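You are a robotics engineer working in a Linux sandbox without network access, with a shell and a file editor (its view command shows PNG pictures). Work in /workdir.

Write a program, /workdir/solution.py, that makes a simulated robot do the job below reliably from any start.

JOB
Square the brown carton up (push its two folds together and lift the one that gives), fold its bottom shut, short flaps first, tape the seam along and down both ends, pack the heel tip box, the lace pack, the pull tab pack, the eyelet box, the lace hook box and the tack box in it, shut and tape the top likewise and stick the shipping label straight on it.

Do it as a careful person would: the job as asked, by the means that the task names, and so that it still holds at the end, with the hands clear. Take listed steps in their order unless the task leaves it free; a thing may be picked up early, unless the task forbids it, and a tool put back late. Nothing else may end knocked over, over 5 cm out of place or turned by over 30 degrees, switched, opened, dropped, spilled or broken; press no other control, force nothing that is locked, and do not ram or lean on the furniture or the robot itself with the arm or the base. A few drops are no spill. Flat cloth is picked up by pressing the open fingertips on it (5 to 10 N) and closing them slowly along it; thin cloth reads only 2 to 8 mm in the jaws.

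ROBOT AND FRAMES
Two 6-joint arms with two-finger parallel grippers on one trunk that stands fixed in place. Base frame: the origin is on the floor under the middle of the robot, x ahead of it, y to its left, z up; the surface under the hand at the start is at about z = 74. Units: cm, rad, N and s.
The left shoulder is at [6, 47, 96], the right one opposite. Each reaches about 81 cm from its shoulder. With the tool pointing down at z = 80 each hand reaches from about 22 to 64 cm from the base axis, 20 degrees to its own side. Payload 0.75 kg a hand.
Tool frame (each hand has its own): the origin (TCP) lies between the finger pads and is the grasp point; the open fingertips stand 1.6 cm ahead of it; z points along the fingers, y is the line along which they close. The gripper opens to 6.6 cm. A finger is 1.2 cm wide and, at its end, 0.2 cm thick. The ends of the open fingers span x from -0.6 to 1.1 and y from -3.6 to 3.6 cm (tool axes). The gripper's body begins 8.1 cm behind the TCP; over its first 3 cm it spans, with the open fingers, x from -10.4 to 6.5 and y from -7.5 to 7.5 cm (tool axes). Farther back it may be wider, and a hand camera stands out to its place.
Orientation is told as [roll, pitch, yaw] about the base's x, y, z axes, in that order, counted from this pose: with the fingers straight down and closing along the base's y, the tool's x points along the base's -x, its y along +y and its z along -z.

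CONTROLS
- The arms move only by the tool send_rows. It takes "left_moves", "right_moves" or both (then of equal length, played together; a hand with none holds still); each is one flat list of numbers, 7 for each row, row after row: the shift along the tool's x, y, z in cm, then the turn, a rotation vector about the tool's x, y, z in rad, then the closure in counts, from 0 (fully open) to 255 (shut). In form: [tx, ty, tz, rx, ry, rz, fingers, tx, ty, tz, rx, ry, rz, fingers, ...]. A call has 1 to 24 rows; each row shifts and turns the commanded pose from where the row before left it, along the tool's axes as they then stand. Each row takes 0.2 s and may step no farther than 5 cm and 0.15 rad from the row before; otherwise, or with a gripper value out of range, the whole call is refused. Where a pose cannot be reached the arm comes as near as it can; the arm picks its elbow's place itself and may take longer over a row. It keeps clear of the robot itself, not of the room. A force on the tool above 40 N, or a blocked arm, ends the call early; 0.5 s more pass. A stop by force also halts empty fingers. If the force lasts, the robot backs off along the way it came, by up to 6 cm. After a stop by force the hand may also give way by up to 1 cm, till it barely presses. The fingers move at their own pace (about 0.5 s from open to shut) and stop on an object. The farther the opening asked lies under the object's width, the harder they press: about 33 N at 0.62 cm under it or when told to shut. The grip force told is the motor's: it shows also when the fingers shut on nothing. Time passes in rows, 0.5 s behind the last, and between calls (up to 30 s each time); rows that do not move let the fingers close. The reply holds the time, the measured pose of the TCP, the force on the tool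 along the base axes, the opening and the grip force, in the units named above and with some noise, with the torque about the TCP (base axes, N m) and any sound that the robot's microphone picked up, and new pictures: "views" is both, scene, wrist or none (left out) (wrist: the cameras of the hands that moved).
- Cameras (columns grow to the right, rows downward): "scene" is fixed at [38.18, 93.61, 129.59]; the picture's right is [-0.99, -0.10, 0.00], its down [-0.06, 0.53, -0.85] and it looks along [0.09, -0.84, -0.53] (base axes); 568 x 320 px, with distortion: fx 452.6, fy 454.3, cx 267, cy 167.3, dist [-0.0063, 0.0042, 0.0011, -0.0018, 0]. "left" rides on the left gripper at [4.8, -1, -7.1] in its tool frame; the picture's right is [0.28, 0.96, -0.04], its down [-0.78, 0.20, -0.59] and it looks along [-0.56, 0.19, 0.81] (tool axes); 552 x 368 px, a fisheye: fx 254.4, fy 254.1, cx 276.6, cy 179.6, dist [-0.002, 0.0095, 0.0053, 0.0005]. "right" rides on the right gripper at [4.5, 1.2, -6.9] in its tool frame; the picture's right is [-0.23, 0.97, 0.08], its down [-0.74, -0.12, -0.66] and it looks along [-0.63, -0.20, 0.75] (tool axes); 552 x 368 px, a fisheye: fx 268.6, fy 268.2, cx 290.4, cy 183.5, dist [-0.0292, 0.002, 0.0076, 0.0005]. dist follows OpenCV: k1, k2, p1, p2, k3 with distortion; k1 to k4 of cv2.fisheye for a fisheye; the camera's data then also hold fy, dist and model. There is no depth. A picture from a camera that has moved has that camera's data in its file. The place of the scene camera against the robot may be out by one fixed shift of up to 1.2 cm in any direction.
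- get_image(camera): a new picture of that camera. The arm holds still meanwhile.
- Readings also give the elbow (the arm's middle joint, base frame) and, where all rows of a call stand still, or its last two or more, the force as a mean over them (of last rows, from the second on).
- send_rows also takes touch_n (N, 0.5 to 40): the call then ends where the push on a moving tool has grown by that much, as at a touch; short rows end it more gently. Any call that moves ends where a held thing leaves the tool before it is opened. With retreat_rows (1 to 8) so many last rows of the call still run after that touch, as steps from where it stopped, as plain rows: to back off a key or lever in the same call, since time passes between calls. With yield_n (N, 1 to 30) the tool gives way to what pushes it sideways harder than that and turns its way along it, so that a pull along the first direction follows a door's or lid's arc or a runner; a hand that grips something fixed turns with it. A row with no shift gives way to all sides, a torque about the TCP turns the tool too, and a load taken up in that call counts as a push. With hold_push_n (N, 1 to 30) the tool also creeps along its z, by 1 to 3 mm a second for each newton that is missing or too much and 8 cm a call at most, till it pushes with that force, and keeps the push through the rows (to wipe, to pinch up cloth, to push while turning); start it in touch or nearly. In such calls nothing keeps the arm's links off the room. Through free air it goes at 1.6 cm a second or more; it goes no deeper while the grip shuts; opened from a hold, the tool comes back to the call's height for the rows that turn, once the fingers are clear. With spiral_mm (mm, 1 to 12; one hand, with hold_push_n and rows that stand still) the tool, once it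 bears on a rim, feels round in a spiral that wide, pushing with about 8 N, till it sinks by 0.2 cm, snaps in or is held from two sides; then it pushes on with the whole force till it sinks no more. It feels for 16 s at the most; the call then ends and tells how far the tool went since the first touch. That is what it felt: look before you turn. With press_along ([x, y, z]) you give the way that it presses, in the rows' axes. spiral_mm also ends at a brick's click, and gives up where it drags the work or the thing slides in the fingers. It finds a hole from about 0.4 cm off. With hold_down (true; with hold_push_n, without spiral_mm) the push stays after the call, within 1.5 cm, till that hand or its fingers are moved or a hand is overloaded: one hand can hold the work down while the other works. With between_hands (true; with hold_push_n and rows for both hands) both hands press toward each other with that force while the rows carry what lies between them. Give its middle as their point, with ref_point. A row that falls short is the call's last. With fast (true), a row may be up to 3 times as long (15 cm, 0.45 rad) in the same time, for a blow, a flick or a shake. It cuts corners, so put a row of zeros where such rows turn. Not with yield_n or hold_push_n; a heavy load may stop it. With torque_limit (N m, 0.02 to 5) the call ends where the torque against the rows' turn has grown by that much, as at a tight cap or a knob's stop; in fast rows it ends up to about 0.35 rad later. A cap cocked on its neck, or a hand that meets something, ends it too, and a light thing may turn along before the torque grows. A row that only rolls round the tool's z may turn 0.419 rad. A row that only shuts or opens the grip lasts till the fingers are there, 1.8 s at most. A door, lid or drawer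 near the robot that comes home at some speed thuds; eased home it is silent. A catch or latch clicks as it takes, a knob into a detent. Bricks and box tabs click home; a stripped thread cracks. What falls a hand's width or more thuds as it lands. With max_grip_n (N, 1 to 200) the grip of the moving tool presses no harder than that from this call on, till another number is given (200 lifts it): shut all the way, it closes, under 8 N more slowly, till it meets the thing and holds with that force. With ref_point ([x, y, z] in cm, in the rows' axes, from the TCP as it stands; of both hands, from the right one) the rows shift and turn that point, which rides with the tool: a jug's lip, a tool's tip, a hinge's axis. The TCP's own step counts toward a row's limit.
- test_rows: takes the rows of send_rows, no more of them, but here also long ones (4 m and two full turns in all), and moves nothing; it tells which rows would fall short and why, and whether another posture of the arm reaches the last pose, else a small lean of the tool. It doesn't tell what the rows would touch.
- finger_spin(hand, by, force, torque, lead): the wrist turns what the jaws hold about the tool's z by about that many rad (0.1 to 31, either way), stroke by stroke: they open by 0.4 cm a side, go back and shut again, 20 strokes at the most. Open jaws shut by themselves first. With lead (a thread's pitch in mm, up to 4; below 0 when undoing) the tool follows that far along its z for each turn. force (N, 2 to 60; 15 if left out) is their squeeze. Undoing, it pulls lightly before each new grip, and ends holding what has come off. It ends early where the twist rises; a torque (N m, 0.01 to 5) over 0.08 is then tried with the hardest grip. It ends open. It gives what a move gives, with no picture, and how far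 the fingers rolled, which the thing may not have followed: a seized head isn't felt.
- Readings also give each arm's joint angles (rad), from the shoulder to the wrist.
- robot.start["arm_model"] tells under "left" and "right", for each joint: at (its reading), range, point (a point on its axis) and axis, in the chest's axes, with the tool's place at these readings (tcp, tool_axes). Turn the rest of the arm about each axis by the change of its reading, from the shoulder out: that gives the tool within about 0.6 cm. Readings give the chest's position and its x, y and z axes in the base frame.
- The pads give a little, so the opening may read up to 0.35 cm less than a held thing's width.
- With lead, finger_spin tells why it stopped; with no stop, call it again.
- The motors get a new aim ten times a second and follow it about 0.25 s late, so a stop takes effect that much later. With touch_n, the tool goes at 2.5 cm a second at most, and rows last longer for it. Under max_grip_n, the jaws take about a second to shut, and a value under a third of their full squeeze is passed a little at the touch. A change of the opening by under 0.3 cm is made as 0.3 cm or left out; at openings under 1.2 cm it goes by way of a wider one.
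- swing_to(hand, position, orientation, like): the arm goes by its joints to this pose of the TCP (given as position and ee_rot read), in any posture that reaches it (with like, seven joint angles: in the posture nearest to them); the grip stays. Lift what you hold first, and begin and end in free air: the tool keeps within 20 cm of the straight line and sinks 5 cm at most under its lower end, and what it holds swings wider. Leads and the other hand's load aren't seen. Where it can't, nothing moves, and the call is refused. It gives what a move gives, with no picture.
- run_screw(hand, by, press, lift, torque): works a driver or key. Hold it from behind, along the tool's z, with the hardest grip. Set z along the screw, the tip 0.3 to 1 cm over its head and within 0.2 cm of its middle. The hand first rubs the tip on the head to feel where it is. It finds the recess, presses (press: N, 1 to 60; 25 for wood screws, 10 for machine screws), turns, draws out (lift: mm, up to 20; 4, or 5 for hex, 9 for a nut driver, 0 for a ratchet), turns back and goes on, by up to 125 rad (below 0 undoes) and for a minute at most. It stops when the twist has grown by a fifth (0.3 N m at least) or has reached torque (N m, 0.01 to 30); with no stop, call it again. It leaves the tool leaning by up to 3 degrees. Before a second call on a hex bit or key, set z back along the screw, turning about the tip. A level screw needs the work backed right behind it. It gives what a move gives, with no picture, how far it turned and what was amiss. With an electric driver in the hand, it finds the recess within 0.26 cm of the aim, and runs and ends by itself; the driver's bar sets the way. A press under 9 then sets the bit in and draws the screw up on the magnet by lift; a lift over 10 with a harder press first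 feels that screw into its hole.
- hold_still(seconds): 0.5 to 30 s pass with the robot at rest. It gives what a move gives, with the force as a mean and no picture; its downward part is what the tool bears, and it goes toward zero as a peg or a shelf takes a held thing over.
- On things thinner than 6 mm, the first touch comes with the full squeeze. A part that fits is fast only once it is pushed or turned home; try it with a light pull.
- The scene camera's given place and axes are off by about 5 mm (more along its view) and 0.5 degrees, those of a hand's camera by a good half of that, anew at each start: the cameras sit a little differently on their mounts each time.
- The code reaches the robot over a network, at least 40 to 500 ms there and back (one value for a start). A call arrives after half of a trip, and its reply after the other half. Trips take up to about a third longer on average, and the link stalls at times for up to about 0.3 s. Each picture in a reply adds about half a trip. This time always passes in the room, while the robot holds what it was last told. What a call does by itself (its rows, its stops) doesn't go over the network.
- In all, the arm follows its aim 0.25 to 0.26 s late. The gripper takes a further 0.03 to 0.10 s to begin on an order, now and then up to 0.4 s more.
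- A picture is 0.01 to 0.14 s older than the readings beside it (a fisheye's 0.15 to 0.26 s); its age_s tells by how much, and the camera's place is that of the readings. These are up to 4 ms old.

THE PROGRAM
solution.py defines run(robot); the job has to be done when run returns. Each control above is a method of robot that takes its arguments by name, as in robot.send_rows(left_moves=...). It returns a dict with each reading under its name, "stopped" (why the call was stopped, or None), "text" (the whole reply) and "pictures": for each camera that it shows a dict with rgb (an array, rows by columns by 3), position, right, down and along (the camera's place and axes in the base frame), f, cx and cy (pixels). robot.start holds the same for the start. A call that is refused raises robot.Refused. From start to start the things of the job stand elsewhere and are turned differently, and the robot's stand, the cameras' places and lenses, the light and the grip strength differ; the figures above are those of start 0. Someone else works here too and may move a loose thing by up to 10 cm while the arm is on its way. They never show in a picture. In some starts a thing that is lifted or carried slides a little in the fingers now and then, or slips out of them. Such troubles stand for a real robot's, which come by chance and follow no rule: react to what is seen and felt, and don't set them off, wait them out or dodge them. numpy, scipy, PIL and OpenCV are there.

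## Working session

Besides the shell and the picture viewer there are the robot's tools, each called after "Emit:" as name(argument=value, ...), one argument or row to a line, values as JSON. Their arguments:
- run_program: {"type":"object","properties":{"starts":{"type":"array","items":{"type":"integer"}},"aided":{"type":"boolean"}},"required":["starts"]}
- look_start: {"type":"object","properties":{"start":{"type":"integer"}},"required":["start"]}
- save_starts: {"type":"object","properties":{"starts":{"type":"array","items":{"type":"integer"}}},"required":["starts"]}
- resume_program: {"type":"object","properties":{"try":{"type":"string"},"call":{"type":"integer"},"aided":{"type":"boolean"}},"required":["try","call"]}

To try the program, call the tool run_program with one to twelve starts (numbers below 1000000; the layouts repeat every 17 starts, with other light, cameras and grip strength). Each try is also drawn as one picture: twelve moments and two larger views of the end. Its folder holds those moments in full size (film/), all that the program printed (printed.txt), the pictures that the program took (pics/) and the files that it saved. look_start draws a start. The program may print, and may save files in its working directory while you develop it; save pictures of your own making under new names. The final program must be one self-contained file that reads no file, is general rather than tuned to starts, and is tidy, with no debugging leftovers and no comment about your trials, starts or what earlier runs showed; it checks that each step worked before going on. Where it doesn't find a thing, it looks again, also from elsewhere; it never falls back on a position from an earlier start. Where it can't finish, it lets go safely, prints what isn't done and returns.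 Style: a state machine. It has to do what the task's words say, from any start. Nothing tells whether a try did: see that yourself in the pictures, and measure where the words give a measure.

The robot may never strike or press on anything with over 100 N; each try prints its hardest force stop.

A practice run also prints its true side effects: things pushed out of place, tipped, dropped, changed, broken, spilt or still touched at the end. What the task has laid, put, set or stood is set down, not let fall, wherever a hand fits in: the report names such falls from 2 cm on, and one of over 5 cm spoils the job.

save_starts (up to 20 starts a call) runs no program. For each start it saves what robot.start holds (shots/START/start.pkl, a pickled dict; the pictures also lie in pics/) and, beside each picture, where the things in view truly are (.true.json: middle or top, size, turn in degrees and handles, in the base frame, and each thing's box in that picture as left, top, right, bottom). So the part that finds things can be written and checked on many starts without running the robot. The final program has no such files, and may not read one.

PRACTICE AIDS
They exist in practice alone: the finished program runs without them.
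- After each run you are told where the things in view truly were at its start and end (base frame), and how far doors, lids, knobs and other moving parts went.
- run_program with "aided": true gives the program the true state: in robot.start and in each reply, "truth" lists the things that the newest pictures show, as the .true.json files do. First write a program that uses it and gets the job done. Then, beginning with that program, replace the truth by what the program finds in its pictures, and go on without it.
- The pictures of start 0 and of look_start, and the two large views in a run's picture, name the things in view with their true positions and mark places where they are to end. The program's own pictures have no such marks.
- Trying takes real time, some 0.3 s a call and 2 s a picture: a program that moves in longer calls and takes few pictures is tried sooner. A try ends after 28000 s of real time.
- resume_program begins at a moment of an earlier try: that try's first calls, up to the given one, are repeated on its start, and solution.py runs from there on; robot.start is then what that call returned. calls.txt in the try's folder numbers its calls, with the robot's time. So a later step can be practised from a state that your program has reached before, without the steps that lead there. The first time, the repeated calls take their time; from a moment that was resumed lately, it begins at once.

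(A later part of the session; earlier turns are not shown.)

```bash
cd /workdir && cat runs/075_start0*/out.txt | cut -c1-200 | tail -n +151
```

```text
   TXT 301 heard: rip
   TXT 303 heard: rip, rip
   TXT 304 heard: snap
   #306 begin put_gun_back cost 1.9 choice 75 ['r']
   carton share 0.881104033970276 [ 0.75 -0.29 -0.69 -0.21  0.04  0.77]
       meant (39.8 -6.9 87.7) yaw -31.9 up -1.00 corner 88.7 [90 90 90 90]
       seen  (40.2 -7.1 87.7) yaw -31.7 up -1.00 corner 88.0 [88 83 87 90]
       TRUE  (40.1 -7.1 87.8) yaw -31.4 up -1.00 corner 88.4 [90 90 90 90]
   tape [1.0, 0.4583333333333333, 0.875]
== turn #315 t669 real913 cpu47
   site 28 1.8712006335396199
   shift to [ 36.06   9.08 -87.5 ]
   #315 begin shift cost 0.6 choice 4 ['l', 'r']
   confirm carton 0.8125 118
   carton share 0.8655660377358491 [ 0.34 -0.77 -0.32 -0.01  0.58  0.93]
       meant (36.1 9.1 87.7) yaw -87.5 up -1.00 corner 88.0 [90 90 90 90]
       seen  (36.7 9.5 87.7) yaw -85.6 up -1.00 corner 87.9 [90 90 90 90]
       TRUE  (36.7 9.4 87.8) yaw -85.7 up -1.00 corner 88.3 [90 90 90 90]
   #328 begin turn_over cost 1.5 choice 0 ['l', 'r']
   confirm carton 0.7452830188679245 96
   carton share 0.865979381443299 [ 1.87 -0.66 -0.46 -0.25 -0.56  1.36]
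       meant (36.7 9.5 79.3) yaw -85.6 up 1.00 corner 90.0 [0 0 0 0]
       seen  (37.8 9.6 79.3) yaw -85.7 up 1.00 corner 89.0 [-1 -2  0 -3]
       TRUE  (37.8 9.6 79.4) yaw -86.0 up 1.00 corner 88.3 [-1  0  1  0]
== pack #340 t728 real991 cpu50
   site 1 -0.5973373649530888
   search heel tip box 0.8863636363636364 [67.64 41.74 74.64]
   pack heel tip box (-27, 0, 0) -20 0.7982990724423245 0.3878331365114282
   #342 begin pack_item cost 0.8 choice (-27, 0, 0) ['l']
   confirm heel tip box 0.8611111111111112 [ 0.01  0.1  -0.24] 0.004369388867484503
   #350 begin pack_item cost 0.4 choice 33 ['l']
   confirm carton 0.8177339901477833 193
   carton share 0.8081180811808119 [ 0.09 -1.33 -0.54  0.97]
       meant (37.8 9.6 79.3) yaw -85.7 up 1.00 corner 89.0 [-1 -2  0 -3]
       seen  (37.7 9.7 79.3) yaw -86.0 up 1.00 corner 88.8 [-1 -3  2  1]
       TRUE  (37.8 9.5 79.4) yaw -86.1 up 1.00 corner 88.3 [-1  0  1  0]
   inside heel tip box 0.8333333333333334 [ 7.68  4.42 -0.03] z[0. 0. 1.] x[-1.    0.01  0.  ] 7.831201485613425
== pack #362 t767 real1042 cpu53
   site 1 -0.6021140832518317
   search lace pack 0.8611111111111112 [60.22 33.48 74.6 ]
   pack lace pack (-9, 180, 0) -16 0.43710517450636355 0.48072750198315056
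   #364 begin pack_item cost 0.4 choice (-9, 180, 0) ['l']
   confirm lace pack 0.8648648648648649 [-0.02 -0.01 -0.21] -0.0018087714792318632
   #370 begin pack_item cost 0.5 choice 31 ['l']
   confirm carton 0.7277486910994765 181
   carton share 0.797752808988764 [ 0.18 -1.2  -0.18  1.33]
       meant (37.7 9.7 79.3) yaw -86.0 up 1.00 corner 88.8 [-1 -3  2  1]
       seen  (38.1 9.7 79.3) yaw -86.1 up 1.00 corner 88.7 [-2 -7  1  1]
       TRUE  (38.2 9.4 79.4) yaw -86.1 up 1.00 corner 88.3 [-1  0  1  0]
   inside lace pack 0.8837209302325582 [ 6.84 -3.9  -0.01] z[0. 0. 1.] x[-1.   -0.01  0.  ] 7.048731745963181
== pack #380 t805 real1088 cpu55
   site 1 -0.5594102440355195
   search pull tab pack 0.8461538461538461 [73.3  34.24 74.67]
   pack pull tab pack (-36, 180, -24) -28 4.066557730488581 0.2328126677758351
   #382 begin pack_item cost 4.1 choice (-36, 180, -24) ['l']
   confirm pull tab pack 0.13043478260869565 [-0.7  -0.08  0.01] -0.09459761552944124
!! #385 pack the pull tab pack is no longer where it was [('pack', 1968), ('pack_item', 1775), ('confirm', 1215)]
   #385 at l tip[71.8 33.6 81.8] e[ 0.02 -0.33  0.13] F[-18.   6.   4.] w5.55
   #385 at r tip[24.  -6.7 95.9] e[0.13 0.17 0.16] F[ -1. -10.  -1.] w6.57
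   carton share 0.7957610789980732 [ 0.59 -0.04 -0.38 -0.11 -0.15  1.93]
       meant (38.1 9.7 79.3) yaw -86.1 up 1.00 corner 88.7 [-2 -7  1  1]
       seen  (38.2 9.4 79.3) yaw -86.1 up 1.00 corner 88.9 [-1  0  0 -2]
       TRUE  (38.2 9.4 79.4) yaw -86.1 up 1.00 corner 88.3 [-1  0  1  0]
== pack #393 t830 real1115 cpu57
   site 1 -0.7767287709147386
   search pull tab pack 0.8529411764705882 [67.45 34.26 74.59]
   pack pull tab pack (-27, 180, -8) -24 1.4262036544637713 0.157237565563921
   #395 begin pack_item cost 1.4 choice (-27, 180, -8) ['l']
   confirm pull tab pack 0.8529411764705882 [-0.08 -0.03 -0.26] -0.00039471972820159795
   #401 begin pack_item cost 0.2 choice 10 ['l']
   confirm carton 0.8232323232323232 188
   carton share 0.7916666666666666 [ 0.67 -0.2  -0.06  1.68]
       meant (38.2 9.4 79.3) yaw -86.1 up 1.00 corner 88.9 [-1  0  0 -2]
       seen  (38.1 9.5 79.3) yaw -86.2 up 1.00 corner 88.8 [-2  1  1 -1]
       TRUE  (38.2 9.4 79.4) yaw -86.1 up 1.00 corner 88.3 [-1  0  1  0]
   inside pull tab pack 0.8717948717948718 [-7.07  3.69 -0.02] z[0. 0. 1.] x[-1.   -0.07  0.  ] -7.572105545331887
== pack #411 t862 real1152 cpu59
   site 1 -0.6864185573095853
   search eyelet box 0.8225806451612904 [52.82 36.53 74.62]
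   pack eyelet box (-18, 0, 0) -20 0.24378412503680907 0.3295390747064337
   #413 begin pack_item cost 0.2 choice (-18, 0, 0) ['l']
   confirm eyelet box 0.8064516129032258 [-0.08  0.02 -0.26] 0.002865277519214171
   #421 begin pack_item cost 0.3 choice 12 ['l']
   confirm carton 0.8186528497409327 183
   carton share 0.7300613496932515 [ 0.25 -0.04 -0.38  0.39]
       meant (38.1 9.5 79.3) yaw -86.2 up 1.00 corner 88.8 [-2  1  1 -1]
       seen  (38.1 9.8 79.3) yaw -86.3 up 1.00 corner 89.0 [-1 -2 40 -4]
       TRUE  (38.2 9.4 79.4) yaw -86.1 up 1.00 corner 88.3 [-1  0  1  0]
   inside eyelet box 0.8412698412698413 [-7.99 -3.26 -0.04] z[0. 0. 1.] x[-1.   -0.02  0.  ] -8.3493933661765
== pack #432 t902 real1196 cpu62
   site 201 56.054866646358434
   search lace hook box 0.7027027027027027 [65.14 26.22 74.82]
   pack lace hook box (-18, 0, 0) -8 0.7062572645125931 54.03445423753555
!! #434 pack the hand does not reach into the carton [('pack', 1968), ('pack_item', 1773)]
   #434 at l tip[58.9 29.  91.4] e[ 0.22  0.23 -0.01] F[ 3. -2.  6.] w6.57
   #434 at r tip[25.6 -6.7 95.7] e[0.28 0.05 0.02] F[-2. -0.  4.] w6.57
   carton share 0.8349328214971209 [ 0.31  0.52 -0.37  0.36  0.17  1.77]
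       meant (38.1 9.8 79.3) yaw -86.3 up 1.00 corner 89.0 [-1 -2 40 -4]
       seen  (38.2 9.4 79.3) yaw -86.1 up 1.00 corner 88.6 [-1 -2  1 -2]
       TRUE  (38.2 9.4 79.4) yaw -86.1 up 1.00 corner 88.3 [-1  0  1  0]
== pack #442 t919 real1217 cpu68
   site 1 -0.8872594204644284
   search lace hook box 0.7837837837837838 [64.73 26.48 74.76]
   pack lace hook box (18, 180, 0) 12 0.6199741770620619 0.19398011761365924
   #444 begin pack_item cost 0.6 choice (18, 180, 0) ['l']
   confirm lace hook box 0.8243243243243243 [-0.03 -0.06 -0.29] -0.001252739235407585
   #451 begin pack_item cost 0.2 choice 28 ['l']
   confirm carton 0.8205128205128205 185
   carton share 0.7373417721518988 [ 0.08  0.17 -0.31  0.26]
       meant (38.2 9.4 79.3) yaw -86.1 up 1.00 corner 88.6 [-1 -2  1 -2]
       seen  (38.0 9.9 79.3) yaw -86.3 up 1.00 corner 88.7 [-1 -3 40 -4]
       TRUE  (38.2 9.4 79.4) yaw -86.1 up 1.00 corner 88.3 [-1  0  1  0]
   inside lace hook box 0.8648648648648649 [ 0.63  4.37 -0.03] z[0. 0. 1.] x[-1.    0.01  0.  ] 0.43442417550919354
== pack #460 t954 real1258 cpu70
   site 201 55.950046696782444
   search tack box 0.8275862068965517 [60.27 44.4  74.61]
   pack tack box (-9, 180, 0) -12 0.06996455134213848 56.98716802245565
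!! #462 pack the hand does not reach into the carton [('pack', 1968), ('pack_item', 1773)]
   #462 at l tip[57.9 43.1 86.7] e[ 0.42  0.01 -0.2 ] F[ 4. -2.  5.] w6.6
   #462 at r tip[25.6 -6.4 95.6] e[ 0.39  0.14 -0.12] F[-2.  0.  5.] w6.57
   carton share 0.8304431599229287 [-0.35  0.41  0.04 -0.    0.19  1.53]
       meant (38.0 9.9 79.3) yaw -86.3 up 1.00 corner 88.7 [-1 -3 40 -4]
       seen  (38.2 9.5 79.3) yaw -86.0 up 1.00 corner 88.1 [-1 -3  0 -1]
       TRUE  (38.2 9.4 79.4) yaw -86.1 up 1.00 corner 88.3 [-1  0  1  0]
== pack #470 t970 real1277 cpu75
   site 1 -0.9090911045234537
   search tack box 0.8275862068965517 [60.27 44.39 74.57]
   pack tack box (0, 180, 0) 0 0.06460133791035959 0.10276622041509069
   #472 begin pack_item cost 0.1 choice (0, 180, 0) ['l']
   confirm tack box 0.8611111111111112 [-0.01 -0.05 -0.23] -0.0007668616831293384
   #478 begin pack_item cost 0.1 choice 22 ['l']
   confirm carton 0.8298969072164949 184
   carton share 0.7492063492063492 [ 0.27  0.36 -0.57  0.43]
       meant (38.2 9.5 79.3) yaw -86.0 up 1.00 corner 88.1 [-1 -3  0 -1]
       seen  (38.0 9.8 79.3) yaw -86.1 up 1.00 corner 88.7 [-1 -2 40 -4]
       TRUE  (38.2 9.4 79.4) yaw -86.1 up 1.00 corner 88.3 [-1  0  1  0]
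   inside tack box 0.855072463768116 [-0.72 -3.41 -0.01] z[0. 0. 1.] x[-1.    0.03  0.  ] -1.2262956551909916
== shut_short_flaps #489 t1003 real1314 cpu77
   site 201 80.65873410830378
   #489 begin fold_short cost 81.7 choice 0 ['l', 'r']
!! #489 shut_short_flaps the hands have no room to work [('shut_short_flaps', 1933), ('fold_short', 1472), ('begin', 2081), ('begin', 1092)]
   #489 at l tip[36.  10.9 98.2] e[-0.1   0.05  0.03] F[ 2. -0. -9.] w6.6
   #489 at r tip[25.3 -6.3 95.8] e[0.09 0.14 0.11] F[-1.  2.  5.] w6.57
   carton share 0.8326923076923077 [ 0.02 -0.02 -0.28  0.31  0.24  1.59]
       meant (38.0 9.8 79.3) yaw -86.1 up 1.00 corner 88.7 [-1 -2 40 -4]
       seen  (38.2 9.5 79.3) yaw -86.0 up 1.00 corner 88.4 [-1 -2  0 -2]
       TRUE  (38.2 9.4 79.4) yaw -86.1 up 1.00 corner 88.3 [-1  0  1  0]
== shut_short_flaps #497 t1038 real1365 cpu105
   site 1 0.41117811369403423
   #497 begin fold_short cost 0.6 choice 12 ['l', 'r']
   confirm carton 0.7522935779816514 99
   carton share 0.9049180327868852 [-0.25 -0.53 -0.12 -0.26  0.45  1.53]
       meant (38.2 9.5 79.3) yaw -86.0 up 1.00 corner 88.4 [-1 73  0 73]
       seen  (38.3 9.5 79.3) yaw -86.0 up 1.00 corner 88.6 [-1 70  0 73]
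       TRUE  (38.2 9.4 79.3) yaw -86.1 up 1.00 corner 88.3 [-1 72  1 74]
== shut_long_flaps #507 t1073 real1410 cpu108
   site 1 -0.20954372051713765
   #507 begin tuck cost 0.8 choice 2 ['l', 'r']
   confirm carton 0.854251012145749 237
   carton share 0.8733333333333333 [ 0.02 -0.35 -0.02  0.01  0.23  1.28]
       meant (38.3 9.5 79.3) yaw -86.0 up 1.00 corner 88.6 [-1 87 52 87]
       seen  (38.2 9.8 79.3) yaw -84.4 up 1.00 corner 88.5 [-1 87 51 86]
       TRUE  (38.3 9.7 79.3) yaw -84.3 up 1.00 corner 88.4 [-1 89 52 86]
   site 75 3.3662158300404204
   shift to [ 41.69  -7.08 -37.36]
   #520 begin shift cost 0.4 choice 4 ['l']
   confirm carton 0.837037037037037 260
   carton share 0.8941398865784499 [-0.4  -0.9  -0.08  0.62 -0.74  1.32]
       meant (41.7 -7.1 79.3) yaw -37.4 up 1.00 corner 88.5 [-1 87 51 86]
       seen  (41.7 -6.8 79.3) yaw -37.9 up 1.00 corner 88.6 [ 1 87 50 86]
       TRUE  (41.7 -6.9 79.3) yaw -38.2 up 1.00 corner 88.4 [ 0 89 52 86]
   #532 begin fold_long cost 2.4 choice 34 ['l', 'r']
   confirm carton 0.7920792079207921 91
   carton share 0.8402154398563735 [ 1.51 -0.47  0.74 -0.07 -0.53  1.43]
       meant (41.7 -6.8 79.3) yaw -37.9 up 1.00 corner 88.6 [53 88 53 88]
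       seen  (41.8 -6.9 79.3) yaw -38.2 up 1.00 corner 88.4 [51 87 52 89]
       TRUE  (41.7 -6.9 79.4) yaw -38.1 up 1.00 corner 88.4 [53 89 53 89]
== tape #543 t1173 real1556 cpu126
   search tape gun 0.9210526315789473 [ 54.05 -40.3   76.81]
   #545 begin take_gun cost 2.1 choice 45 ['r']
   confirm tape gun 0.7936507936507936 [0.16 0.16 0.25] 0.005077484800446411
   #554 begin see_grasp cost 0.0 choice 9 ['r']
   grasp [ 66.3  -17.27  -1.88  -0.    -0.    -0.01] 0.8679245283018868
       TRUE gun [ 0.08 -0.07  0.16] [0.1  0.05 0.19]
   #560 begin run_tape cost inf choice 0 []
!! #560 tape the hands have no room to work [('tape', 1949), ('run_tape', 1672), ('begin', 2081), ('begin', 1092)]
   #560 at l tip[ 39.4   5.6 116.7] e[-0.15  0.07  0.03] F[-9.  4. -3.] w6.57
   #560 at r tip[ 37.3  -6.8 103.9] e[ 0.74 -0.31 -0.23] F[ -7. -12.  -6.] w2.17
   #560 begin put_gun_back cost 1.8 choice 75 ['r']
   carton share 0.8872987477638641 [ 0.85 -1.4  -0.26 -0.19 -0.46  1.22]
       meant (41.8 -6.9 79.3) yaw -38.2 up 1.00 corner 88.4 [51 87 52 89]
       seen  (41.7 -6.8 79.3) yaw -38.2 up 1.00 corner 88.5 [51 87 51 89]
       TRUE  (41.7 -6.8 79.3) yaw -38.2 up 1.00 corner 88.4 [53 89 53 89]
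== tape #572 t1231 real1627 cpu129
   search tape gun 0.8914728682170543 [ 54.02 -41.27  76.95]
   #574 begin take_gun cost 1.9 choice 45 ['r']
   confirm tape gun 0.7619047619047619 [0.26 0.05 0.14] 0.0052871101173122825
   #582 begin see_grasp cost 0.0 choice 9 ['r']
   grasp [ 40.7  -17.18  -1.95  -0.    -0.01   0.  ] 0.9056603773584906
       TRUE gun [ 0.1  -0.04  0.15] [ 0.11 -0.03  0.11]
   #588 begin run_tape cost 0.2 choice 0 ['l', 'r']
   confirm carton 0.8241206030150754 189
   TXT 595 heard: rip
   TXT 596 heard: rip, rip, rip
   TXT 600 heard: rip, rip, rip
   TXT 601 heard: rip, rip
   TXT 603 heard: rip, rip, snap, rip
   TXT 604 heard: snap
   #606 begin put_gun_back cost 2.0 choice 75 ['r']
   TXT 607 stopped in row 3 (right hand): the force on the tool passed its limit at 40 N (the readings are from after the stop); the commanded pose is now the measured one
   carton share 0.8642297650130548 [ 0.64 -1.49 -0.53 -0.15 -0.42  1.04]
       meant (41.7 -6.8 79.3) yaw -38.2 up 1.00 corner 88.5 [90 90 90 90]
       seen  (41.9 -6.9 79.3) yaw -38.2 up 1.00 corner 88.6 [88 84 87 90]
       TRUE  (41.8 -6.9 79.3) yaw -38.2 up 1.00 corner 88.5 [90 90 90 90]
   tape [1.0, 0.20833333333333334, 0.875]
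== stick_label #617 t1342 real1832 cpu132
   site 12 1.2072446139285347
   shift to [ 40.95  -3.65 -27.4 ]
   #617 begin shift cost 0.9 choice 8 ['l', 'r']
   confirm carton 0.7816091954022989 77
   carton share 0.8805970149253731 [ 2.22  0.73  0.68  0.12 -0.28  1.42]
       meant (41.0 -3.6 79.3) yaw -27.4 up 1.00 corner 88.6 [90 90 90 90]
       seen  (41.2 -3.6 79.3) yaw -26.5 up 1.00 corner 88.5 [90 90 89 90]
       TRUE  (41.1 -3.6 79.3) yaw -26.7 up 1.00 corner 88.5 [90 90 90 90]
   search shipping label 0.9038461538461539 [ 62.94 -42.86  81.24]
   #631 begin take_label cost 4.4 choice 6 ['r']
   confirm shipping label 0.8148148148148148 [-0.05  0.14  0.3 ] 0.0012797127500243262
   #643 begin lay_label cost 0.5 choice 0 ['l', 'r']
   confirm carton 0.8472222222222222 134
   #657 begin press_label cost 0.1 choice 7 ['r']
== finish #663 t1446 real1978 cpu134
END #665 t1453 real1983
```

View /workdir/runs/075_start0/film.png

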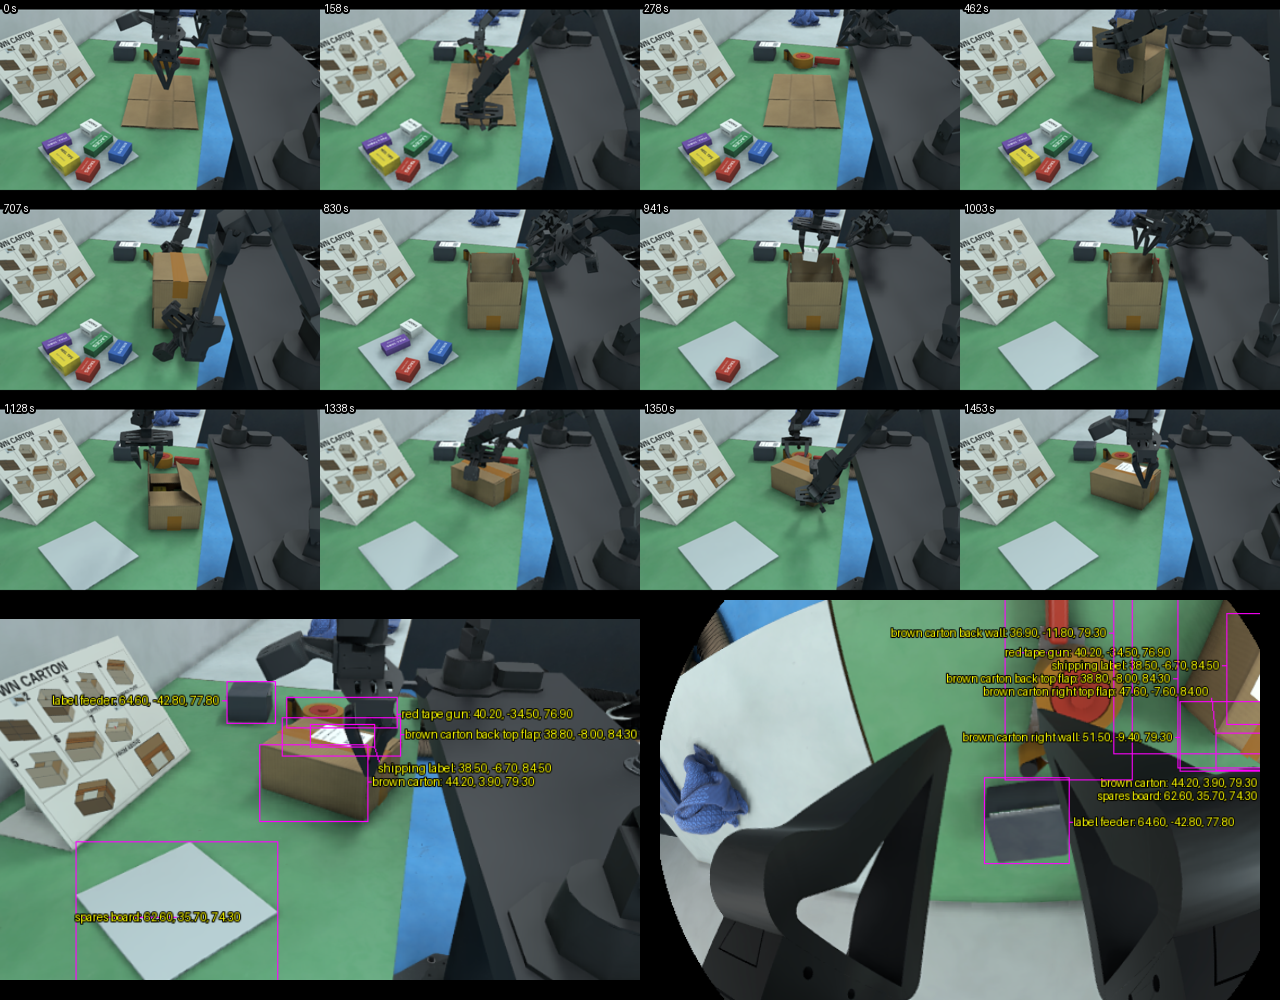

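```bash
cd /workdir && cat runs/075_start1/out.txt | grep -v "meant\|search\|site" | sed 's/(the readings are from after the stop); the commanded pose is now the measured one//' | cut -c1-170 | head -90; wc -c src/*.py
```

```text
== survey #0 t0 real0 cpu0
   calibrated 0.7098579 0.9329296693060084 [43.67 15.94 -1.35 74.83] [-1.29 -0.27 -0.22  5.07 -0.03 -1.07] [-0.61  0.09 -0.07  0.35  1.46 -1.91]
== take_stock #53 t114 real115 cpu3
   off [ 0.07 -0.36  0.12]
== square_up #59 t124 real132 cpu7
   shift to [ 33.42   6.41 -85.58]
   #59 begin shift cost 4.0 choice 0 ['l', 'r']
   confirm carton 0.7669172932330827 123
   carton share 0.9166666666666666 [ 0.2  -0.58 -0.49  1.06  0.26  0.09]
       seen  (34.0 6.5 75.5) yaw -86.0 up 0.00 corner 1.8 [0 0 0 0]
       TRUE  (34.0 6.5 75.5) yaw -85.7 up 0.00 corner 2.0 [0 0 0 0]
   #71 begin open_up cost 1.4 choice (-1, 13) ['l', 'r']
   confirm carton 0.8015873015873016 116
   TXT 75 stopped in row 2 (left hand): the force on the tool passed its limit at 49 N 
   TXT 78 stopped in row 2 (left hand): the force on the tool passed its limit at 44 N 
   TXT 81 stopped in row 2 (left hand): the force on the tool passed its limit at 40 N 
!! #83 square_up stopped in row 2 (left hand): the force on the tool passed its limit at 40 N (the readings are from after the stop); the commanded pose is now the mea [(
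   #83 at l tip[32.6 27.9 75.3] e[ 0.04 -0.06  0.03] F[ 2. -1.  0.] w6.59
   #83 at r tip[ 35.7 -11.9  76.8] e[ 0.02 -0.05 -0.02] F[ 0. -0. -4.] w6.59
   carton share 0.9307228915662651 [ 0.73 -0.54  0.48 -0.05  0.03  0.12]
       seen  (34.0 6.5 75.5) yaw -86.0 up 0.00 corner 1.8 [ 0  1 -1  0]
       TRUE  (34.0 6.5 75.5) yaw -85.7 up 0.00 corner 2.0 [0 0 0 0]
== square_up #91 t181 real201 cpu16
   #91 begin open_up cost 1.2 choice (-1, 13) ['l', 'r']
   confirm carton 0.8225806451612904 114
   TXT 95 stopped in row 2 (left hand): the force on the tool passed its limit at 47 N 
   TXT 98 stopped in row 2 (left hand): the force on the tool passed its limit at 40 N 
   TXT 101 stopped in row 2 (left hand): the force on the tool passed its limit at 40 N 
!! #103 square_up stopped in row 2 (left hand): the force on the tool passed its limit at 40 N (the readings are from after the stop); the commanded pose is now the mea [
   #103 at l tip[32.6 28.  75.3] e[-0.02  0.03 -0.01] F[-2.  1.  1.] w6.55
   #103 at r tip[ 35.6 -11.8  76.6] e[-0.06 -0.07 -0.03] F[-4. -4. -3.] w6.59
   carton share 0.9327217125382263 [ 0.48 -0.17  0.47 -0.19  0.15  0.17]
       seen  (34.0 6.5 75.5) yaw -86.0 up 0.00 corner 1.9 [-1  1 -1 -1]
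       TRUE  (34.0 6.5 75.5) yaw -85.7 up 0.00 corner 2.0 [0 0 0 0]
== square_up #111 t206 real226 cpu16
   #111 begin open_up cost 1.2 choice (-1, 13) ['l', 'r']
   confirm carton 0.8031496062992126 117
   TXT 115 stopped in row 2 (left hand): the force on the tool passed its limit at 44 N 
   TXT 118 stopped in row 2 (left hand): the force on the tool passed its limit at 40 N 
   TXT 121 stopped in row 2 (left hand): the force on the tool passed its limit at 40 N 
!! #123 square_up stopped in row 2 (left hand): the force on the tool passed its limit at 40 N (the readings are from after the stop); the commanded pose is now the mea [
   #123 at l tip[32.7 27.9 75.2] e[ 0.01  0.06 -0.06] F[ 2. -2. -3.] w6.59
   #123 at r tip[ 35.6 -12.   76.8] e[-0.05 -0.08 -0.03] F[-2. -2. -3.] w6.59
   carton share 0.9331306990881459 [ 0.54 -0.33  0.47 -0.28  0.06  0.14]
       seen  (34.0 6.5 75.5) yaw -86.0 up 0.00 corner 1.8 [-1  1 -1 -1]
       TRUE  (34.0 6.5 75.5) yaw -85.7 up 0.00 corner 2.0 [0 0 0 0]
== square_up #131 t232 real251 cpu17
   #131 begin open_up cost 1.2 choice (-1, 13) ['l', 'r']
   confirm carton 0.8031496062992126 117
   TXT 135 stopped in row 2 (left hand): the force on the tool passed its limit at 49 N 
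   TXT 138 stopped in row 2 (left hand): the force on the tool passed its limit at 47 N 
   TXT 141 stopped in row 2 (left hand): the force on the tool passed its limit at 40 N 
!! #143 square_up stopped in row 2 (left hand): the force on the tool passed its limit at 40 N (the readings are from after the stop); the commanded pose is now the mea [
   #143 at l tip[32.7 27.9 75.3] e[-0.05 -0.03 -0.01] F[-3.  1.  2.] w6.55
   #143 at r tip[ 35.5 -12.   76.7] e[-0.06 -0.08 -0.03] F[-2. -2. -2.] w6.59
END #143 t248 real265
  8764 src/a_base.py
  9838 src/b_model.py
  8670 src/c_motion.py
  6024 src/d_plan.py
 16473 src/e_see.py
 11234 src/f_work.py
 18959 src/g_fold.py
 24383 src/h_job.py
104345 total
```

```bash
cd /workdir && cat runs/075_start2/out.txt | grep -v "meant\|search\|site" | sed 's/(the readings are from after the stop); the commanded pose is now the measured one//' | cut -c1-170 | head -130
```

```text
== survey #0 t0 real0 cpu0
   calibrated 0.668221 0.9263370332996973 [41.35 12.88 -1.18 74.24] [-0.59 -0.24  0.06  0.09  0.41 -1.92] [ 0.03 -0.27 -0.3   1.16 -0.53  4.77]
== take_stock #55 t144 real137 cpu3
   off [0.15 0.38 0.23]
== square_up #61 t156 real153 cpu7
   shift to [ 42.31  -0.83 -88.85]
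   #61 begin shift cost 1.3 choice 1 ['l', 'r']
   confirm carton 0.803030303030303 122
   carton share 0.9599056603773585 [ 0.61  0.11 -0.32 -0.47  0.35  0.76]
       seen  (43.1 -0.7 75.0) yaw -89.3 up 0.00 corner 2.2 [0 0 0 0]
       TRUE  (43.0 -0.7 74.9) yaw -89.4 up -0.00 corner 2.0 [0 0 0 0]
   #72 begin open_up cost 0.5 choice (-1, 8) ['l', 'r']
   confirm carton 0.9166666666666666 134
   pinch 0.08778211351729226 1.7497504018633523
   given 3.3449659668705682
   pinch 0.08778211351729226 1.5699069956204923
   given 3.214291017657656
   pinch 0.08778211351729226 1.7050385096815843
   TXT 97 stopped in row 13 (right hand): the force on the tool passed its limit at 40 N (the readings are from after the stop); the commanded pose is now the measured on
   given -0.029841164142803037
   carton share 0.9240780911062907 [-0.38 -0.01  0.21 -0.63 -0.1   0.49]
       seen  (44.3 -8.3 75.0) yaw -89.6 up 0.00 corner 2.4 [0 0 0 0]
       TRUE  (44.1 -8.3 74.9) yaw -89.8 up 0.00 corner 2.0 [0 0 0 0]
!! #110 square_up the carton has not stayed open [('square_up', 1920), ('check', 1984)]
   #110 at l tip[ 32.3  10.9 103.4] e[ 0.09 -0.03 -0.19] F[  5. -12.   1.] w6.6
   #110 at r tip[ 32.6  -9.9 105.8] e[ 0.04 -0.01 -0.04] F[12. 14.  5.] w6.6
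   carton share 0.9223529411764706 [ 0.13  0.15 -0.09 -0.46 -0.23  0.55]
       seen  (44.3 -8.3 75.0) yaw -89.6 up 0.00 corner 2.4 [0 0 0 1]
       TRUE  (44.1 -8.3 74.9) yaw -89.8 up -0.00 corner 2.0 [0 0 0 0]
== square_up #118 t281 real311 cpu9
   shift to [ 41.    -2.   -90.01]
   #118 begin shift cost 0.9 choice 3 ['l', 'r']
   confirm carton 0.8385093167701864 151
   carton share 0.9488372093023256 [ 0.42  0.13 -0.57 -0.42  0.22  0.91]
       seen  (41.5 -1.9 75.0) yaw -89.4 up 0.00 corner 2.3 [0 1 0 0]
       TRUE  (41.3 -2.0 74.9) yaw -89.6 up -0.00 corner 2.0 [0 0 0 0]
   #129 begin open_up cost 0.5 choice (-1, 8) ['l', 'r']
   confirm carton 0.9115646258503401 137
   pinch 0.08711044335102258 1.688983860606734
   given 1.6511450425676477
   carton share 0.9097387173396675 [ 0.1  -0.41 -0.07 -1.34 -0.48  0.37]
       seen  (41.7 -2.3 83.1) yaw -88.8 up 0.00 corner 82.7 [0 0 0 0]
       TRUE  (41.6 -2.3 83.1) yaw -89.0 up 0.00 corner 82.6 [0 0 0 0]
== stand #146 t349 real399 cpu11
   #146 begin stand_up cost 0.3 choice 0 ['l', 'r']
   confirm carton 0.8920863309352518 129
   carton share 0.825 [ 0.68  0.63  1.12  0.52 -0.7   1.47]
       seen  (39.5 -1.9 87.9) yaw -104.9 up -1.00 corner 100.7 [-2  0  2  0]
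       TRUE  (39.2 -2.1 88.0) yaw -105.1 up -1.00 corner 100.3 [0 0 0 0]
== shut_short_flaps #160 t396 real453 cpu14
   shift to [ 38.06   1.08 -99.5 ]
   #160 begin shift cost 0.1 choice 3 ['l', 'r']
   confirm carton 0.8 205
   carton share 0.8085991678224688 [ 1.29 -0.18  0.64  0.72 -0.24  1.49]
       seen  (38.0 1.0 87.9) yaw -99.0 up -1.00 corner 89.8 [-3 -3  2  1]
       TRUE  (37.8 0.9 88.0) yaw -99.1 up -1.00 corner 89.4 [0 0 0 0]
   #172 begin fold_short cost 2.7 choice 15 ['l', 'r']
   confirm carton 0.7130044843049327 213
   carton share 0.8473895582329317 [-0.81 -0.28  0.46 -0.78  0.07  1.28]
       seen  (37.8 1.1 87.9) yaw -98.9 up -1.00 corner 89.4 [-3 87  2 87]
       TRUE  (37.8 1.1 87.9) yaw -99.0 up -1.00 corner 89.3 [ 0 87  0 88]
== shut_long_flaps #182 t465 real539 cpu24
   shift to [ 39.9   -8.49 -27.87]
   #182 begin shift cost 0.3 choice 18 ['r']
   confirm carton 0.7819314641744548 311
   carton share 0.8174726989079563 [-1.09  0.31  1.32 -0.25 -0.17  1.43]
       seen  (40.1 -8.7 87.9) yaw -27.9 up -1.00 corner 87.5 [-3 86  1 88]
       TRUE  (40.1 -8.6 87.9) yaw -28.4 up -1.00 corner 87.7 [-1 87  0 88]
   #194 begin fold_long cost 2.1 choice 34 ['l', 'r']
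   confirm carton 0.87248322147651 139
   carton share 0.8949152542372881 [-0.18  0.79 -0.98 -1.16 -0.59  1.59]
       seen  (40.6 -8.8 87.9) yaw -30.6 up -1.00 corner 88.3 [51 88 53 99]
       TRUE  (40.4 -8.7 87.9) yaw -31.0 up -1.00 corner 88.4 [53 89 53 89]
== tape #204 t534 real630 cpu39
   #206 begin take_gun cost 1.6 choice 30 ['r']
   confirm tape gun 0.6793893129770993 [ 0.1  -0.04  0.02] 0.0014982635964495283
   #212 begin see_grasp cost 0.0 choice 9 ['r']
   grasp [ 62.71 -17.58  -1.86  -0.09  -0.02  -0.01] 0.8523489932885906
       TRUE gun [-0.04  0.    0.17] [-0.08 -0.04  0.25]
   #218 begin run_tape cost 0.3 choice 4 ['l', 'r']
   confirm carton 0.875 174
   TXT 225 heard: rip, rip
   TXT 226 heard: rip, rip
   TXT 230 heard: rip, rip, rip
   TXT 231 heard: rip
   TXT 233 heard: rip
   TXT 234 heard: snap
   #236 begin put_gun_back cost 0.3 choice 0 ['r']
   carton share 0.8697788697788698 [ 0.37  0.56  0.5   1.28 -0.37  1.12]
       seen  (40.9 -9.0 87.9) yaw -30.2 up -1.00 corner 88.0 [88 93 87 86]
       TRUE  (40.7 -8.9 87.9) yaw -30.5 up -1.00 corner 88.0 [90 90 90 90]
   tape [1.0, 0.9583333333333334, 0.6666666666666666]
== turn #245 t668 real847 cpu43
   shift to [ 34.15   2.26 -89.45]
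   #245 begin shift cost 0.9 choice 4 ['l', 'r']
   confirm carton 0.8235294117647058 58
   carton share 0.728310502283105 [ 0.26 -0.55  0.12 -0.85 -0.51  1.31]
       seen  (34.7 2.4 87.9) yaw -86.5 up -1.00 corner 87.4 [90 90 90 90]
       TRUE  (34.5 2.5 87.9) yaw -86.9 up -1.00 corner 87.9 [90 90 90 90]
   #258 begin turn_over cost 3.1 choice 1 ['l', 'r']
   confirm carton 0.8452380952380952 74
   carton share 0.7319932998324958 [-0.15  0.35 -0.53 -0.93  0.19  0.69]
       seen  (35.3 2.5 79.5) yaw -85.8 up 1.00 corner 88.3 [ 1 51 -1  0]
       TRUE  (35.2 2.5 79.6) yaw -86.2 up 1.00 corner 88.0 [-1  0  1  0]
== pack #269 t738 real936 cpu47
   shift to [ 41.11   9.84 -98.05]
   #269 begin shift cost 0.3 choice 105 ['l']
   confirm carton 0.7305699481865285 183
   carton share 0.7572815533980582 [ 0.01  0.34  0.32 -0.89 -0.47  0.68]
       seen  (41.1 9.9 79.5) yaw -98.1 up 1.00 corner 88.4 [ 1 48 -4 -1]
       TRUE  (40.9 9.8 79.6) yaw -98.4 up 1.00 corner 88.0 [-1  0 -1  0]
   pack heel tip box (-36, 0, 0) -44 0.7308032783213342 8.639628250176475
   #284 begin pack_item cost 0.7 choice (-36, 0, 0) ['l']
   confirm heel tip box 0.8529411764705882 [-0.04 -0.07  0.32] 0.007930540901235794
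   #290 begin pack_item cost 8.6 choice 45 ['l']
   confirm carton 0.7346938775510204 235
   TXT 293 stopped in row 12 (left hand): the force on the tool passed its limit at 40 N 
   carton share 0.6947368421052632 [ 0.3   0.21 -0.52  0.53]
       seen  (41.9 13.3 79.5) yaw -98.5 up 1.00 corner 88.1 [ 0 61  0 80]
       TRUE  (41.9 13.3 79.5) yaw -98.9 up 1.00 corner 88.0 [ -1 -30  -1  83]
   inside heel tip box 0.0 [3.81 5.63 0.  ] z[0. 0. 1.] x[ 0.04 -1.    0.  ] 8.03805557650206
   carton share 0.7403598971722365 [-0.11 -0.64 -0.42  0.92]
       seen  (41.9 13.5 79.5) yaw -98.7 up 1.00 corner 88.1 [ 0 75 -1 81]
       TRUE  (41.9 13.3 79.5) yaw -98.9 up 1.00 corner 88.0 [ -1 -30  -1  83]
   inside heel tip box 0.0 [0.61 6.57 0.  ] z[0. 0. 1.] x[-1.    0.06  0.  ] 8.03805557650206
!! #305 pack the heel tip box is not in the carton [('pack', 1969), ('check', 1984)]
   #305 at l tip[43.  12.9 97.9] e[-0.15 -0.05 -0.59] F[-16.  14.  -6.] w6.6
   #305 at r tip[ 30.6   1.6 102.1] e[ 0.03  0.03 -0.28] F[3. 5. 4.] w6.58
   carton share 0.7692307692307693 [ 0.33 -0.51 -0.63 -1.32 -0.5   0.75]
       seen  (42.0 13.4 79.5) yaw -98.7 up 1.00 corner 88.2 [ 1 75 -4 81]
```

```bash
cd /workdir && cat runs/075_start4/out.txt | grep -v "meant\|search\|site" | sed 's/(the readings are from after the stop); the commanded pose is now the measured one//' | cut -c1-170 | head -130
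```

```text
== survey #0 t0 real0 cpu0
   calibrated 0.69904244 0.9413145539906104 [49.88 11.45 -1.88 74.92] [ 0.57 -0.17 -0.07 -1.6   0.63  2.23] [-0.17 -0.08 -0.49  0.29  1.85  1.05]
== take_stock #52 t118 real113 cpu3
   off [-0.12 -0.05  0.21]
== square_up #59 t136 real134 cpu7
   shift to [ 40.67  -1.01 -99.99]
   #59 begin shift cost 1.0 choice 3 ['l', 'r']
   confirm carton 0.8450704225352113 132
   carton share 0.9610983981693364 [ 0.34 -0.1  -0.33  0.52 -0.53 -0.61]
       seen  (41.3 -0.8 75.6) yaw -101.2 up 0.00 corner 1.9 [0 0 0 0]
       TRUE  (41.3 -0.9 75.6) yaw -101.2 up 0.00 corner 2.0 [0 0 0 0]
   #70 begin open_up cost 0.5 choice (-1, 8) ['l', 'r']
   confirm carton 0.8851351351351351 138
   pinch 0.089964279554124 1.7752580235470765
   given 3.4731023769628604
   pinch 0.089964279554124 1.5906691787628617
   given 3.0898876533228394
   pinch 0.089964279554124 0.47932591509476946
!! #90 square_up the fold does not give [('square_up', 1919), ('open_up', 1413)]
   #90 at l tip[45.8 19.5 75.3] e[0.46 0.02 0.36] F[-8.  7. 10.] w6.6
   #90 at r tip[ 38.  -19.3  78.9] e[ 0.06 -0.38 -0.31] F[3. 4. 1.] w6.63
   carton share 0.9533169533169533 [ 0.16 -0.09 -0.48  0.86 -0.41 -0.66]
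       seen  (40.7 -3.9 75.6) yaw -101.2 up 0.00 corner 1.9 [0 0 0 1]
       TRUE  (40.7 -4.0 75.6) yaw -101.1 up 0.00 corner 2.0 [0 0 0 0]
== square_up #98 t212 real248 cpu8
   #98 begin open_up cost 1.0 choice (-1, 8) ['l', 'r']
   confirm carton 0.8972602739726028 136
   TXT 101 stopped in row 7 (right hand): the force on the tool passed its limit at 49 N 
   TXT 104 stopped in row 2 (right hand): the force on the tool passed its limit at 59 N 
   TXT 107 stopped in row 2 (right hand): the force on the tool passed its limit at 54 N 
!! #109 square_up stopped in row 2 (right hand): the force on the tool passed its limit at 54 N (the readings are from after the stop); the commanded pose is now the me [
   #109 at l tip[44.9 17.4 75.3] e[-0.04  0.    0.  ] F[-2.  0.  0.] w6.6
   #109 at r tip[ 36.7 -23.1  76.1] e[ 0.   -0.01 -0.  ] F[-3. -1.  0.] w6.56
   carton share 0.960093896713615 [ 0.43  0.09 -0.26  0.91 -0.55 -0.68]
       seen  (40.7 -3.9 75.6) yaw -101.1 up 0.00 corner 1.9 [0 0 0 0]
       TRUE  (40.7 -4.0 75.6) yaw -101.1 up 0.00 corner 2.0 [0 0 0 0]
== square_up #117 t239 real272 cpu9
   #117 begin open_up cost 1.0 choice (-1, 8) ['l', 'r']
   confirm carton 0.8972602739726028 136
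   pinch 0.14854078018802852 1.7038030354152565
   given 1.8427201367892128
   carton share 0.9148148148148149 [-0.44  0.54  0.15 -0.31 -1.13 -0.34]
       seen  (41.1 -4.2 83.8) yaw -100.5 up 0.00 corner 84.1 [0 0 0 0]
       TRUE  (41.0 -4.3 83.8) yaw -100.2 up 0.00 corner 83.8 [0 0 0 0]
== stand #133 t282 real331 cpu10
   #133 begin stand_up cost 0.6 choice 0 ['l', 'r']
   confirm carton 0.918918918918919 138
   carton share 0.8888888888888888 [-0.49  0.94 -0.73 -0.17 -1.39 -0.36]
       seen  (34.8 -4.5 88.6) yaw -138.6 up -1.00 corner 101.2 [ 0 -3  1  1]
       TRUE  (34.8 -4.8 88.6) yaw -138.7 up -1.00 corner 101.4 [0 0 0 0]
== shut_short_flaps #144 t315 real371 cpu12
   shift to [ 39.6    4.98 -98.76]
   #144 begin shift cost 0.2 choice 2 ['l', 'r']
   confirm carton 0.8860103626943006 183
   carton share 0.8577912254160364 [ 0.87 -1.07  0.64  0.57 -2.1   0.08]
       seen  (39.8 5.1 88.6) yaw -98.2 up -1.00 corner 89.2 [-3 -3  1  0]
       TRUE  (39.6 5.0 88.6) yaw -98.2 up -1.00 corner 89.3 [ 0 -1  0  0]
   #156 begin fold_short cost 2.4 choice 15 ['l', 'r']
   confirm carton 0.8043478260869565 174
   carton share 0.8909952606635071 [ 1.11 -0.17  0.49 -0.78 -1.86  0.11]
       seen  (39.7 5.1 88.6) yaw -98.3 up -1.00 corner 88.6 [-3 84  1 85]
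       TRUE  (39.6 5.0 88.6) yaw -98.1 up -1.00 corner 88.6 [ 0 85  0 87]
== shut_long_flaps #165 t377 real452 cpu24
   shift to [ 44.45 -10.38 -35.97]
   #165 begin shift cost 0.8 choice 30 ['r']
   confirm carton 0.8666666666666667 200
   carton share 0.9150090415913201 [ 0.41 -0.26  0.48 -0.14 -1.89  0.06]
       seen  (44.5 -10.6 88.6) yaw -35.5 up -1.00 corner 87.8 [-3 84  0 87]
       TRUE  (44.7 -10.6 88.6) yaw -36.0 up -1.00 corner 88.2 [-1 85  0 86]
   #177 begin fold_long cost 4.5 choice 14 ['l', 'r']
   confirm carton 0.9 110
   carton share 0.8646003262642741 [ 1.04 -0.02 -0.05 -0.54 -1.41  0.59]
       seen  (45.3 -11.0 88.6) yaw -38.9 up -1.00 corner 89.0 [53 87 52 99]
       TRUE  (45.3 -10.9 88.6) yaw -38.9 up -1.00 corner 89.1 [53 88 53 88]
== tape #187 t445 real545 cpu40
   #189 begin take_gun cost 2.8 choice 81 ['r']
   confirm tape gun 0.6821705426356589 [ 0.02 -0.02  0.02] -0.0007392104230442009
   #194 begin see_grasp cost 0.1 choice 10 ['r']
   grasp [ 76.34 -17.27  -1.96  -0.13   0.    -0.01] 0.925
       TRUE gun [ 0.15 -0.2   0.05] [ 0.19 -0.08  0.07]
   #200 begin run_tape cost 1.2 choice 5 ['l', 'r']
   confirm carton 0.8959276018099548 211
!! #205 tape the hands have no room for the near end of the tape [('tape', 1949), ('run_tape', 1678)]
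   #205 at l tip[39.8 -7.3 94.4] e[-0.19 -0.56  2.03] F[ 0. -2. 17.] w6.56
   #205 at r tip[ 60.7 -20.8 106.2] e[-0.07  0.05 -0.49] F[-3.  0. -0.] w2.18
   #205 begin put_gun_back cost 2.4 choice 12 ['r']
   carton share 0.9008547008547009 [-0.21 -1.29 -0.68  1.39 -0.84  0.38]
       seen  (45.0 -9.9 88.6) yaw -40.1 up -1.00 corner 89.4 [ 52  86  52 104]
       TRUE  (44.9 -9.9 88.6) yaw -39.9 up -1.00 corner 89.7 [53 88 53 88]
== tape #218 t527 real677 cpu44
   #220 begin take_gun cost 1.9 choice 60 ['r']
   confirm tape gun 0.6444444444444445 [-0. -0.  0.] 0.00041501355803419404
   #227 begin see_grasp cost 0.0 choice 10 ['r']
   grasp [ 70.67 -17.33  -1.77   0.01  -0.03   0.01] 0.8571428571428571
       TRUE gun [ 0.08 -0.27  0.11] [ 0.14 -0.4   0.55]
   #233 begin run_tape cost 1.9 choice 5 ['l', 'r']
   confirm carton 0.9166666666666666 206
!! #238 tape the hands have no room for the near end of the tape [('tape', 1949), ('run_tape', 1678)]
   #238 at l tip[39.5 -6.1 94.3] e[-0.32 -0.52  2.01] F[-1. -1. 17.] w6.56
   #238 at r tip[ 60.1 -20.4 106.4] e[ 0.07 -0.11 -0.31] F[2. 1. 2.] w2.18
   #238 begin put_gun_back cost 0.9 choice 0 ['r']
   carton share 0.9110738255033557 [-0.17 -1.55 -0.37  1.46 -0.87  0.34]
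       seen  (44.4 -9.1 88.6) yaw -41.1 up -1.00 corner 89.7 [52 85 53 88]
       TRUE  (44.4 -9.2 88.6) yaw -41.0 up -1.00 corner 89.9 [53 88 53 88]
== tape #251 t609 real813 cpu47
   #253 begin take_gun cost 1.8 choice 60 ['r']
   confirm tape gun 0.6567164179104478 [-0.02 -0.01 -0.01] -0.0006876228038494858
   #258 begin see_grasp cost 0.0 choice 10 ['r']
   grasp [ 72.16 -17.13  -1.78  -0.    -0.02   0.  ] 0.9354838709677419
       TRUE gun [ 0.09 -0.23  0.17] [ 0.23 -0.33  0.41]
   #265 begin run_tape cost inf choice 0 []
!! #265 tape the hands have no room to work [('tape', 1949), ('run_tape', 1672), ('begin', 2081), ('begin', 1092)]
   #265 at l tip[ 38.8   5.7 117.4] e[-0.13 -0.03  0.12] F[ 14. -11.   9.] w6.6
   #265 at r tip[ 39.1  -7.1 104.9] e[ 0.12  0.16 -0.09] F[-10.  -9.  -9.] w2.18
   #265 begin put_gun_back cost 0.8 choice 0 ['r']
   carton share 0.8902439024390244 [ 0.47 -0.6   0.09  0.95 -1.11 -0.04]
       seen  (44.3 -9.1 88.6) yaw -41.0 up -1.00 corner 89.9 [53 87 54 88]
       TRUE  (44.4 -9.2 88.6) yaw -41.1 up -1.00 corner 89.9 [53 88 53 88]
== tape #277 t671 real899 cpu50
   #279 begin take_gun cost 1.8 choice 60 ['r']
   confirm tape gun 0.6616541353383458 [-0.02 -0.01 -0.02] -0.0009153393204791582
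   #285 begin see_grasp cost 0.0 choice 10 ['r']
   grasp [ 71.12 -17.18  -1.84   0.01  -0.03   0.01] 0.9285714285714286
       TRUE gun [ 0.13 -0.23  0.18] [ 0.26 -0.39  0.43]
   #292 begin run_tape cost inf choice 0 []
!! #292 tape the hands have no room to work [('tape', 1949), ('run_tape', 1672), ('begin', 2081), ('begin', 1092)]
   #292 at l tip[ 39.1   5.4 117.1] e[-0.06 -0.1  -0.02] F[ 13. -11.   8.] w6.6
   #292 at r tip[ 39.1  -7.3 104.7] e[ 0.13 -0.04 -0.36] F[-10.  -9.  -8.] w2.18
END #292 t709 real949
```

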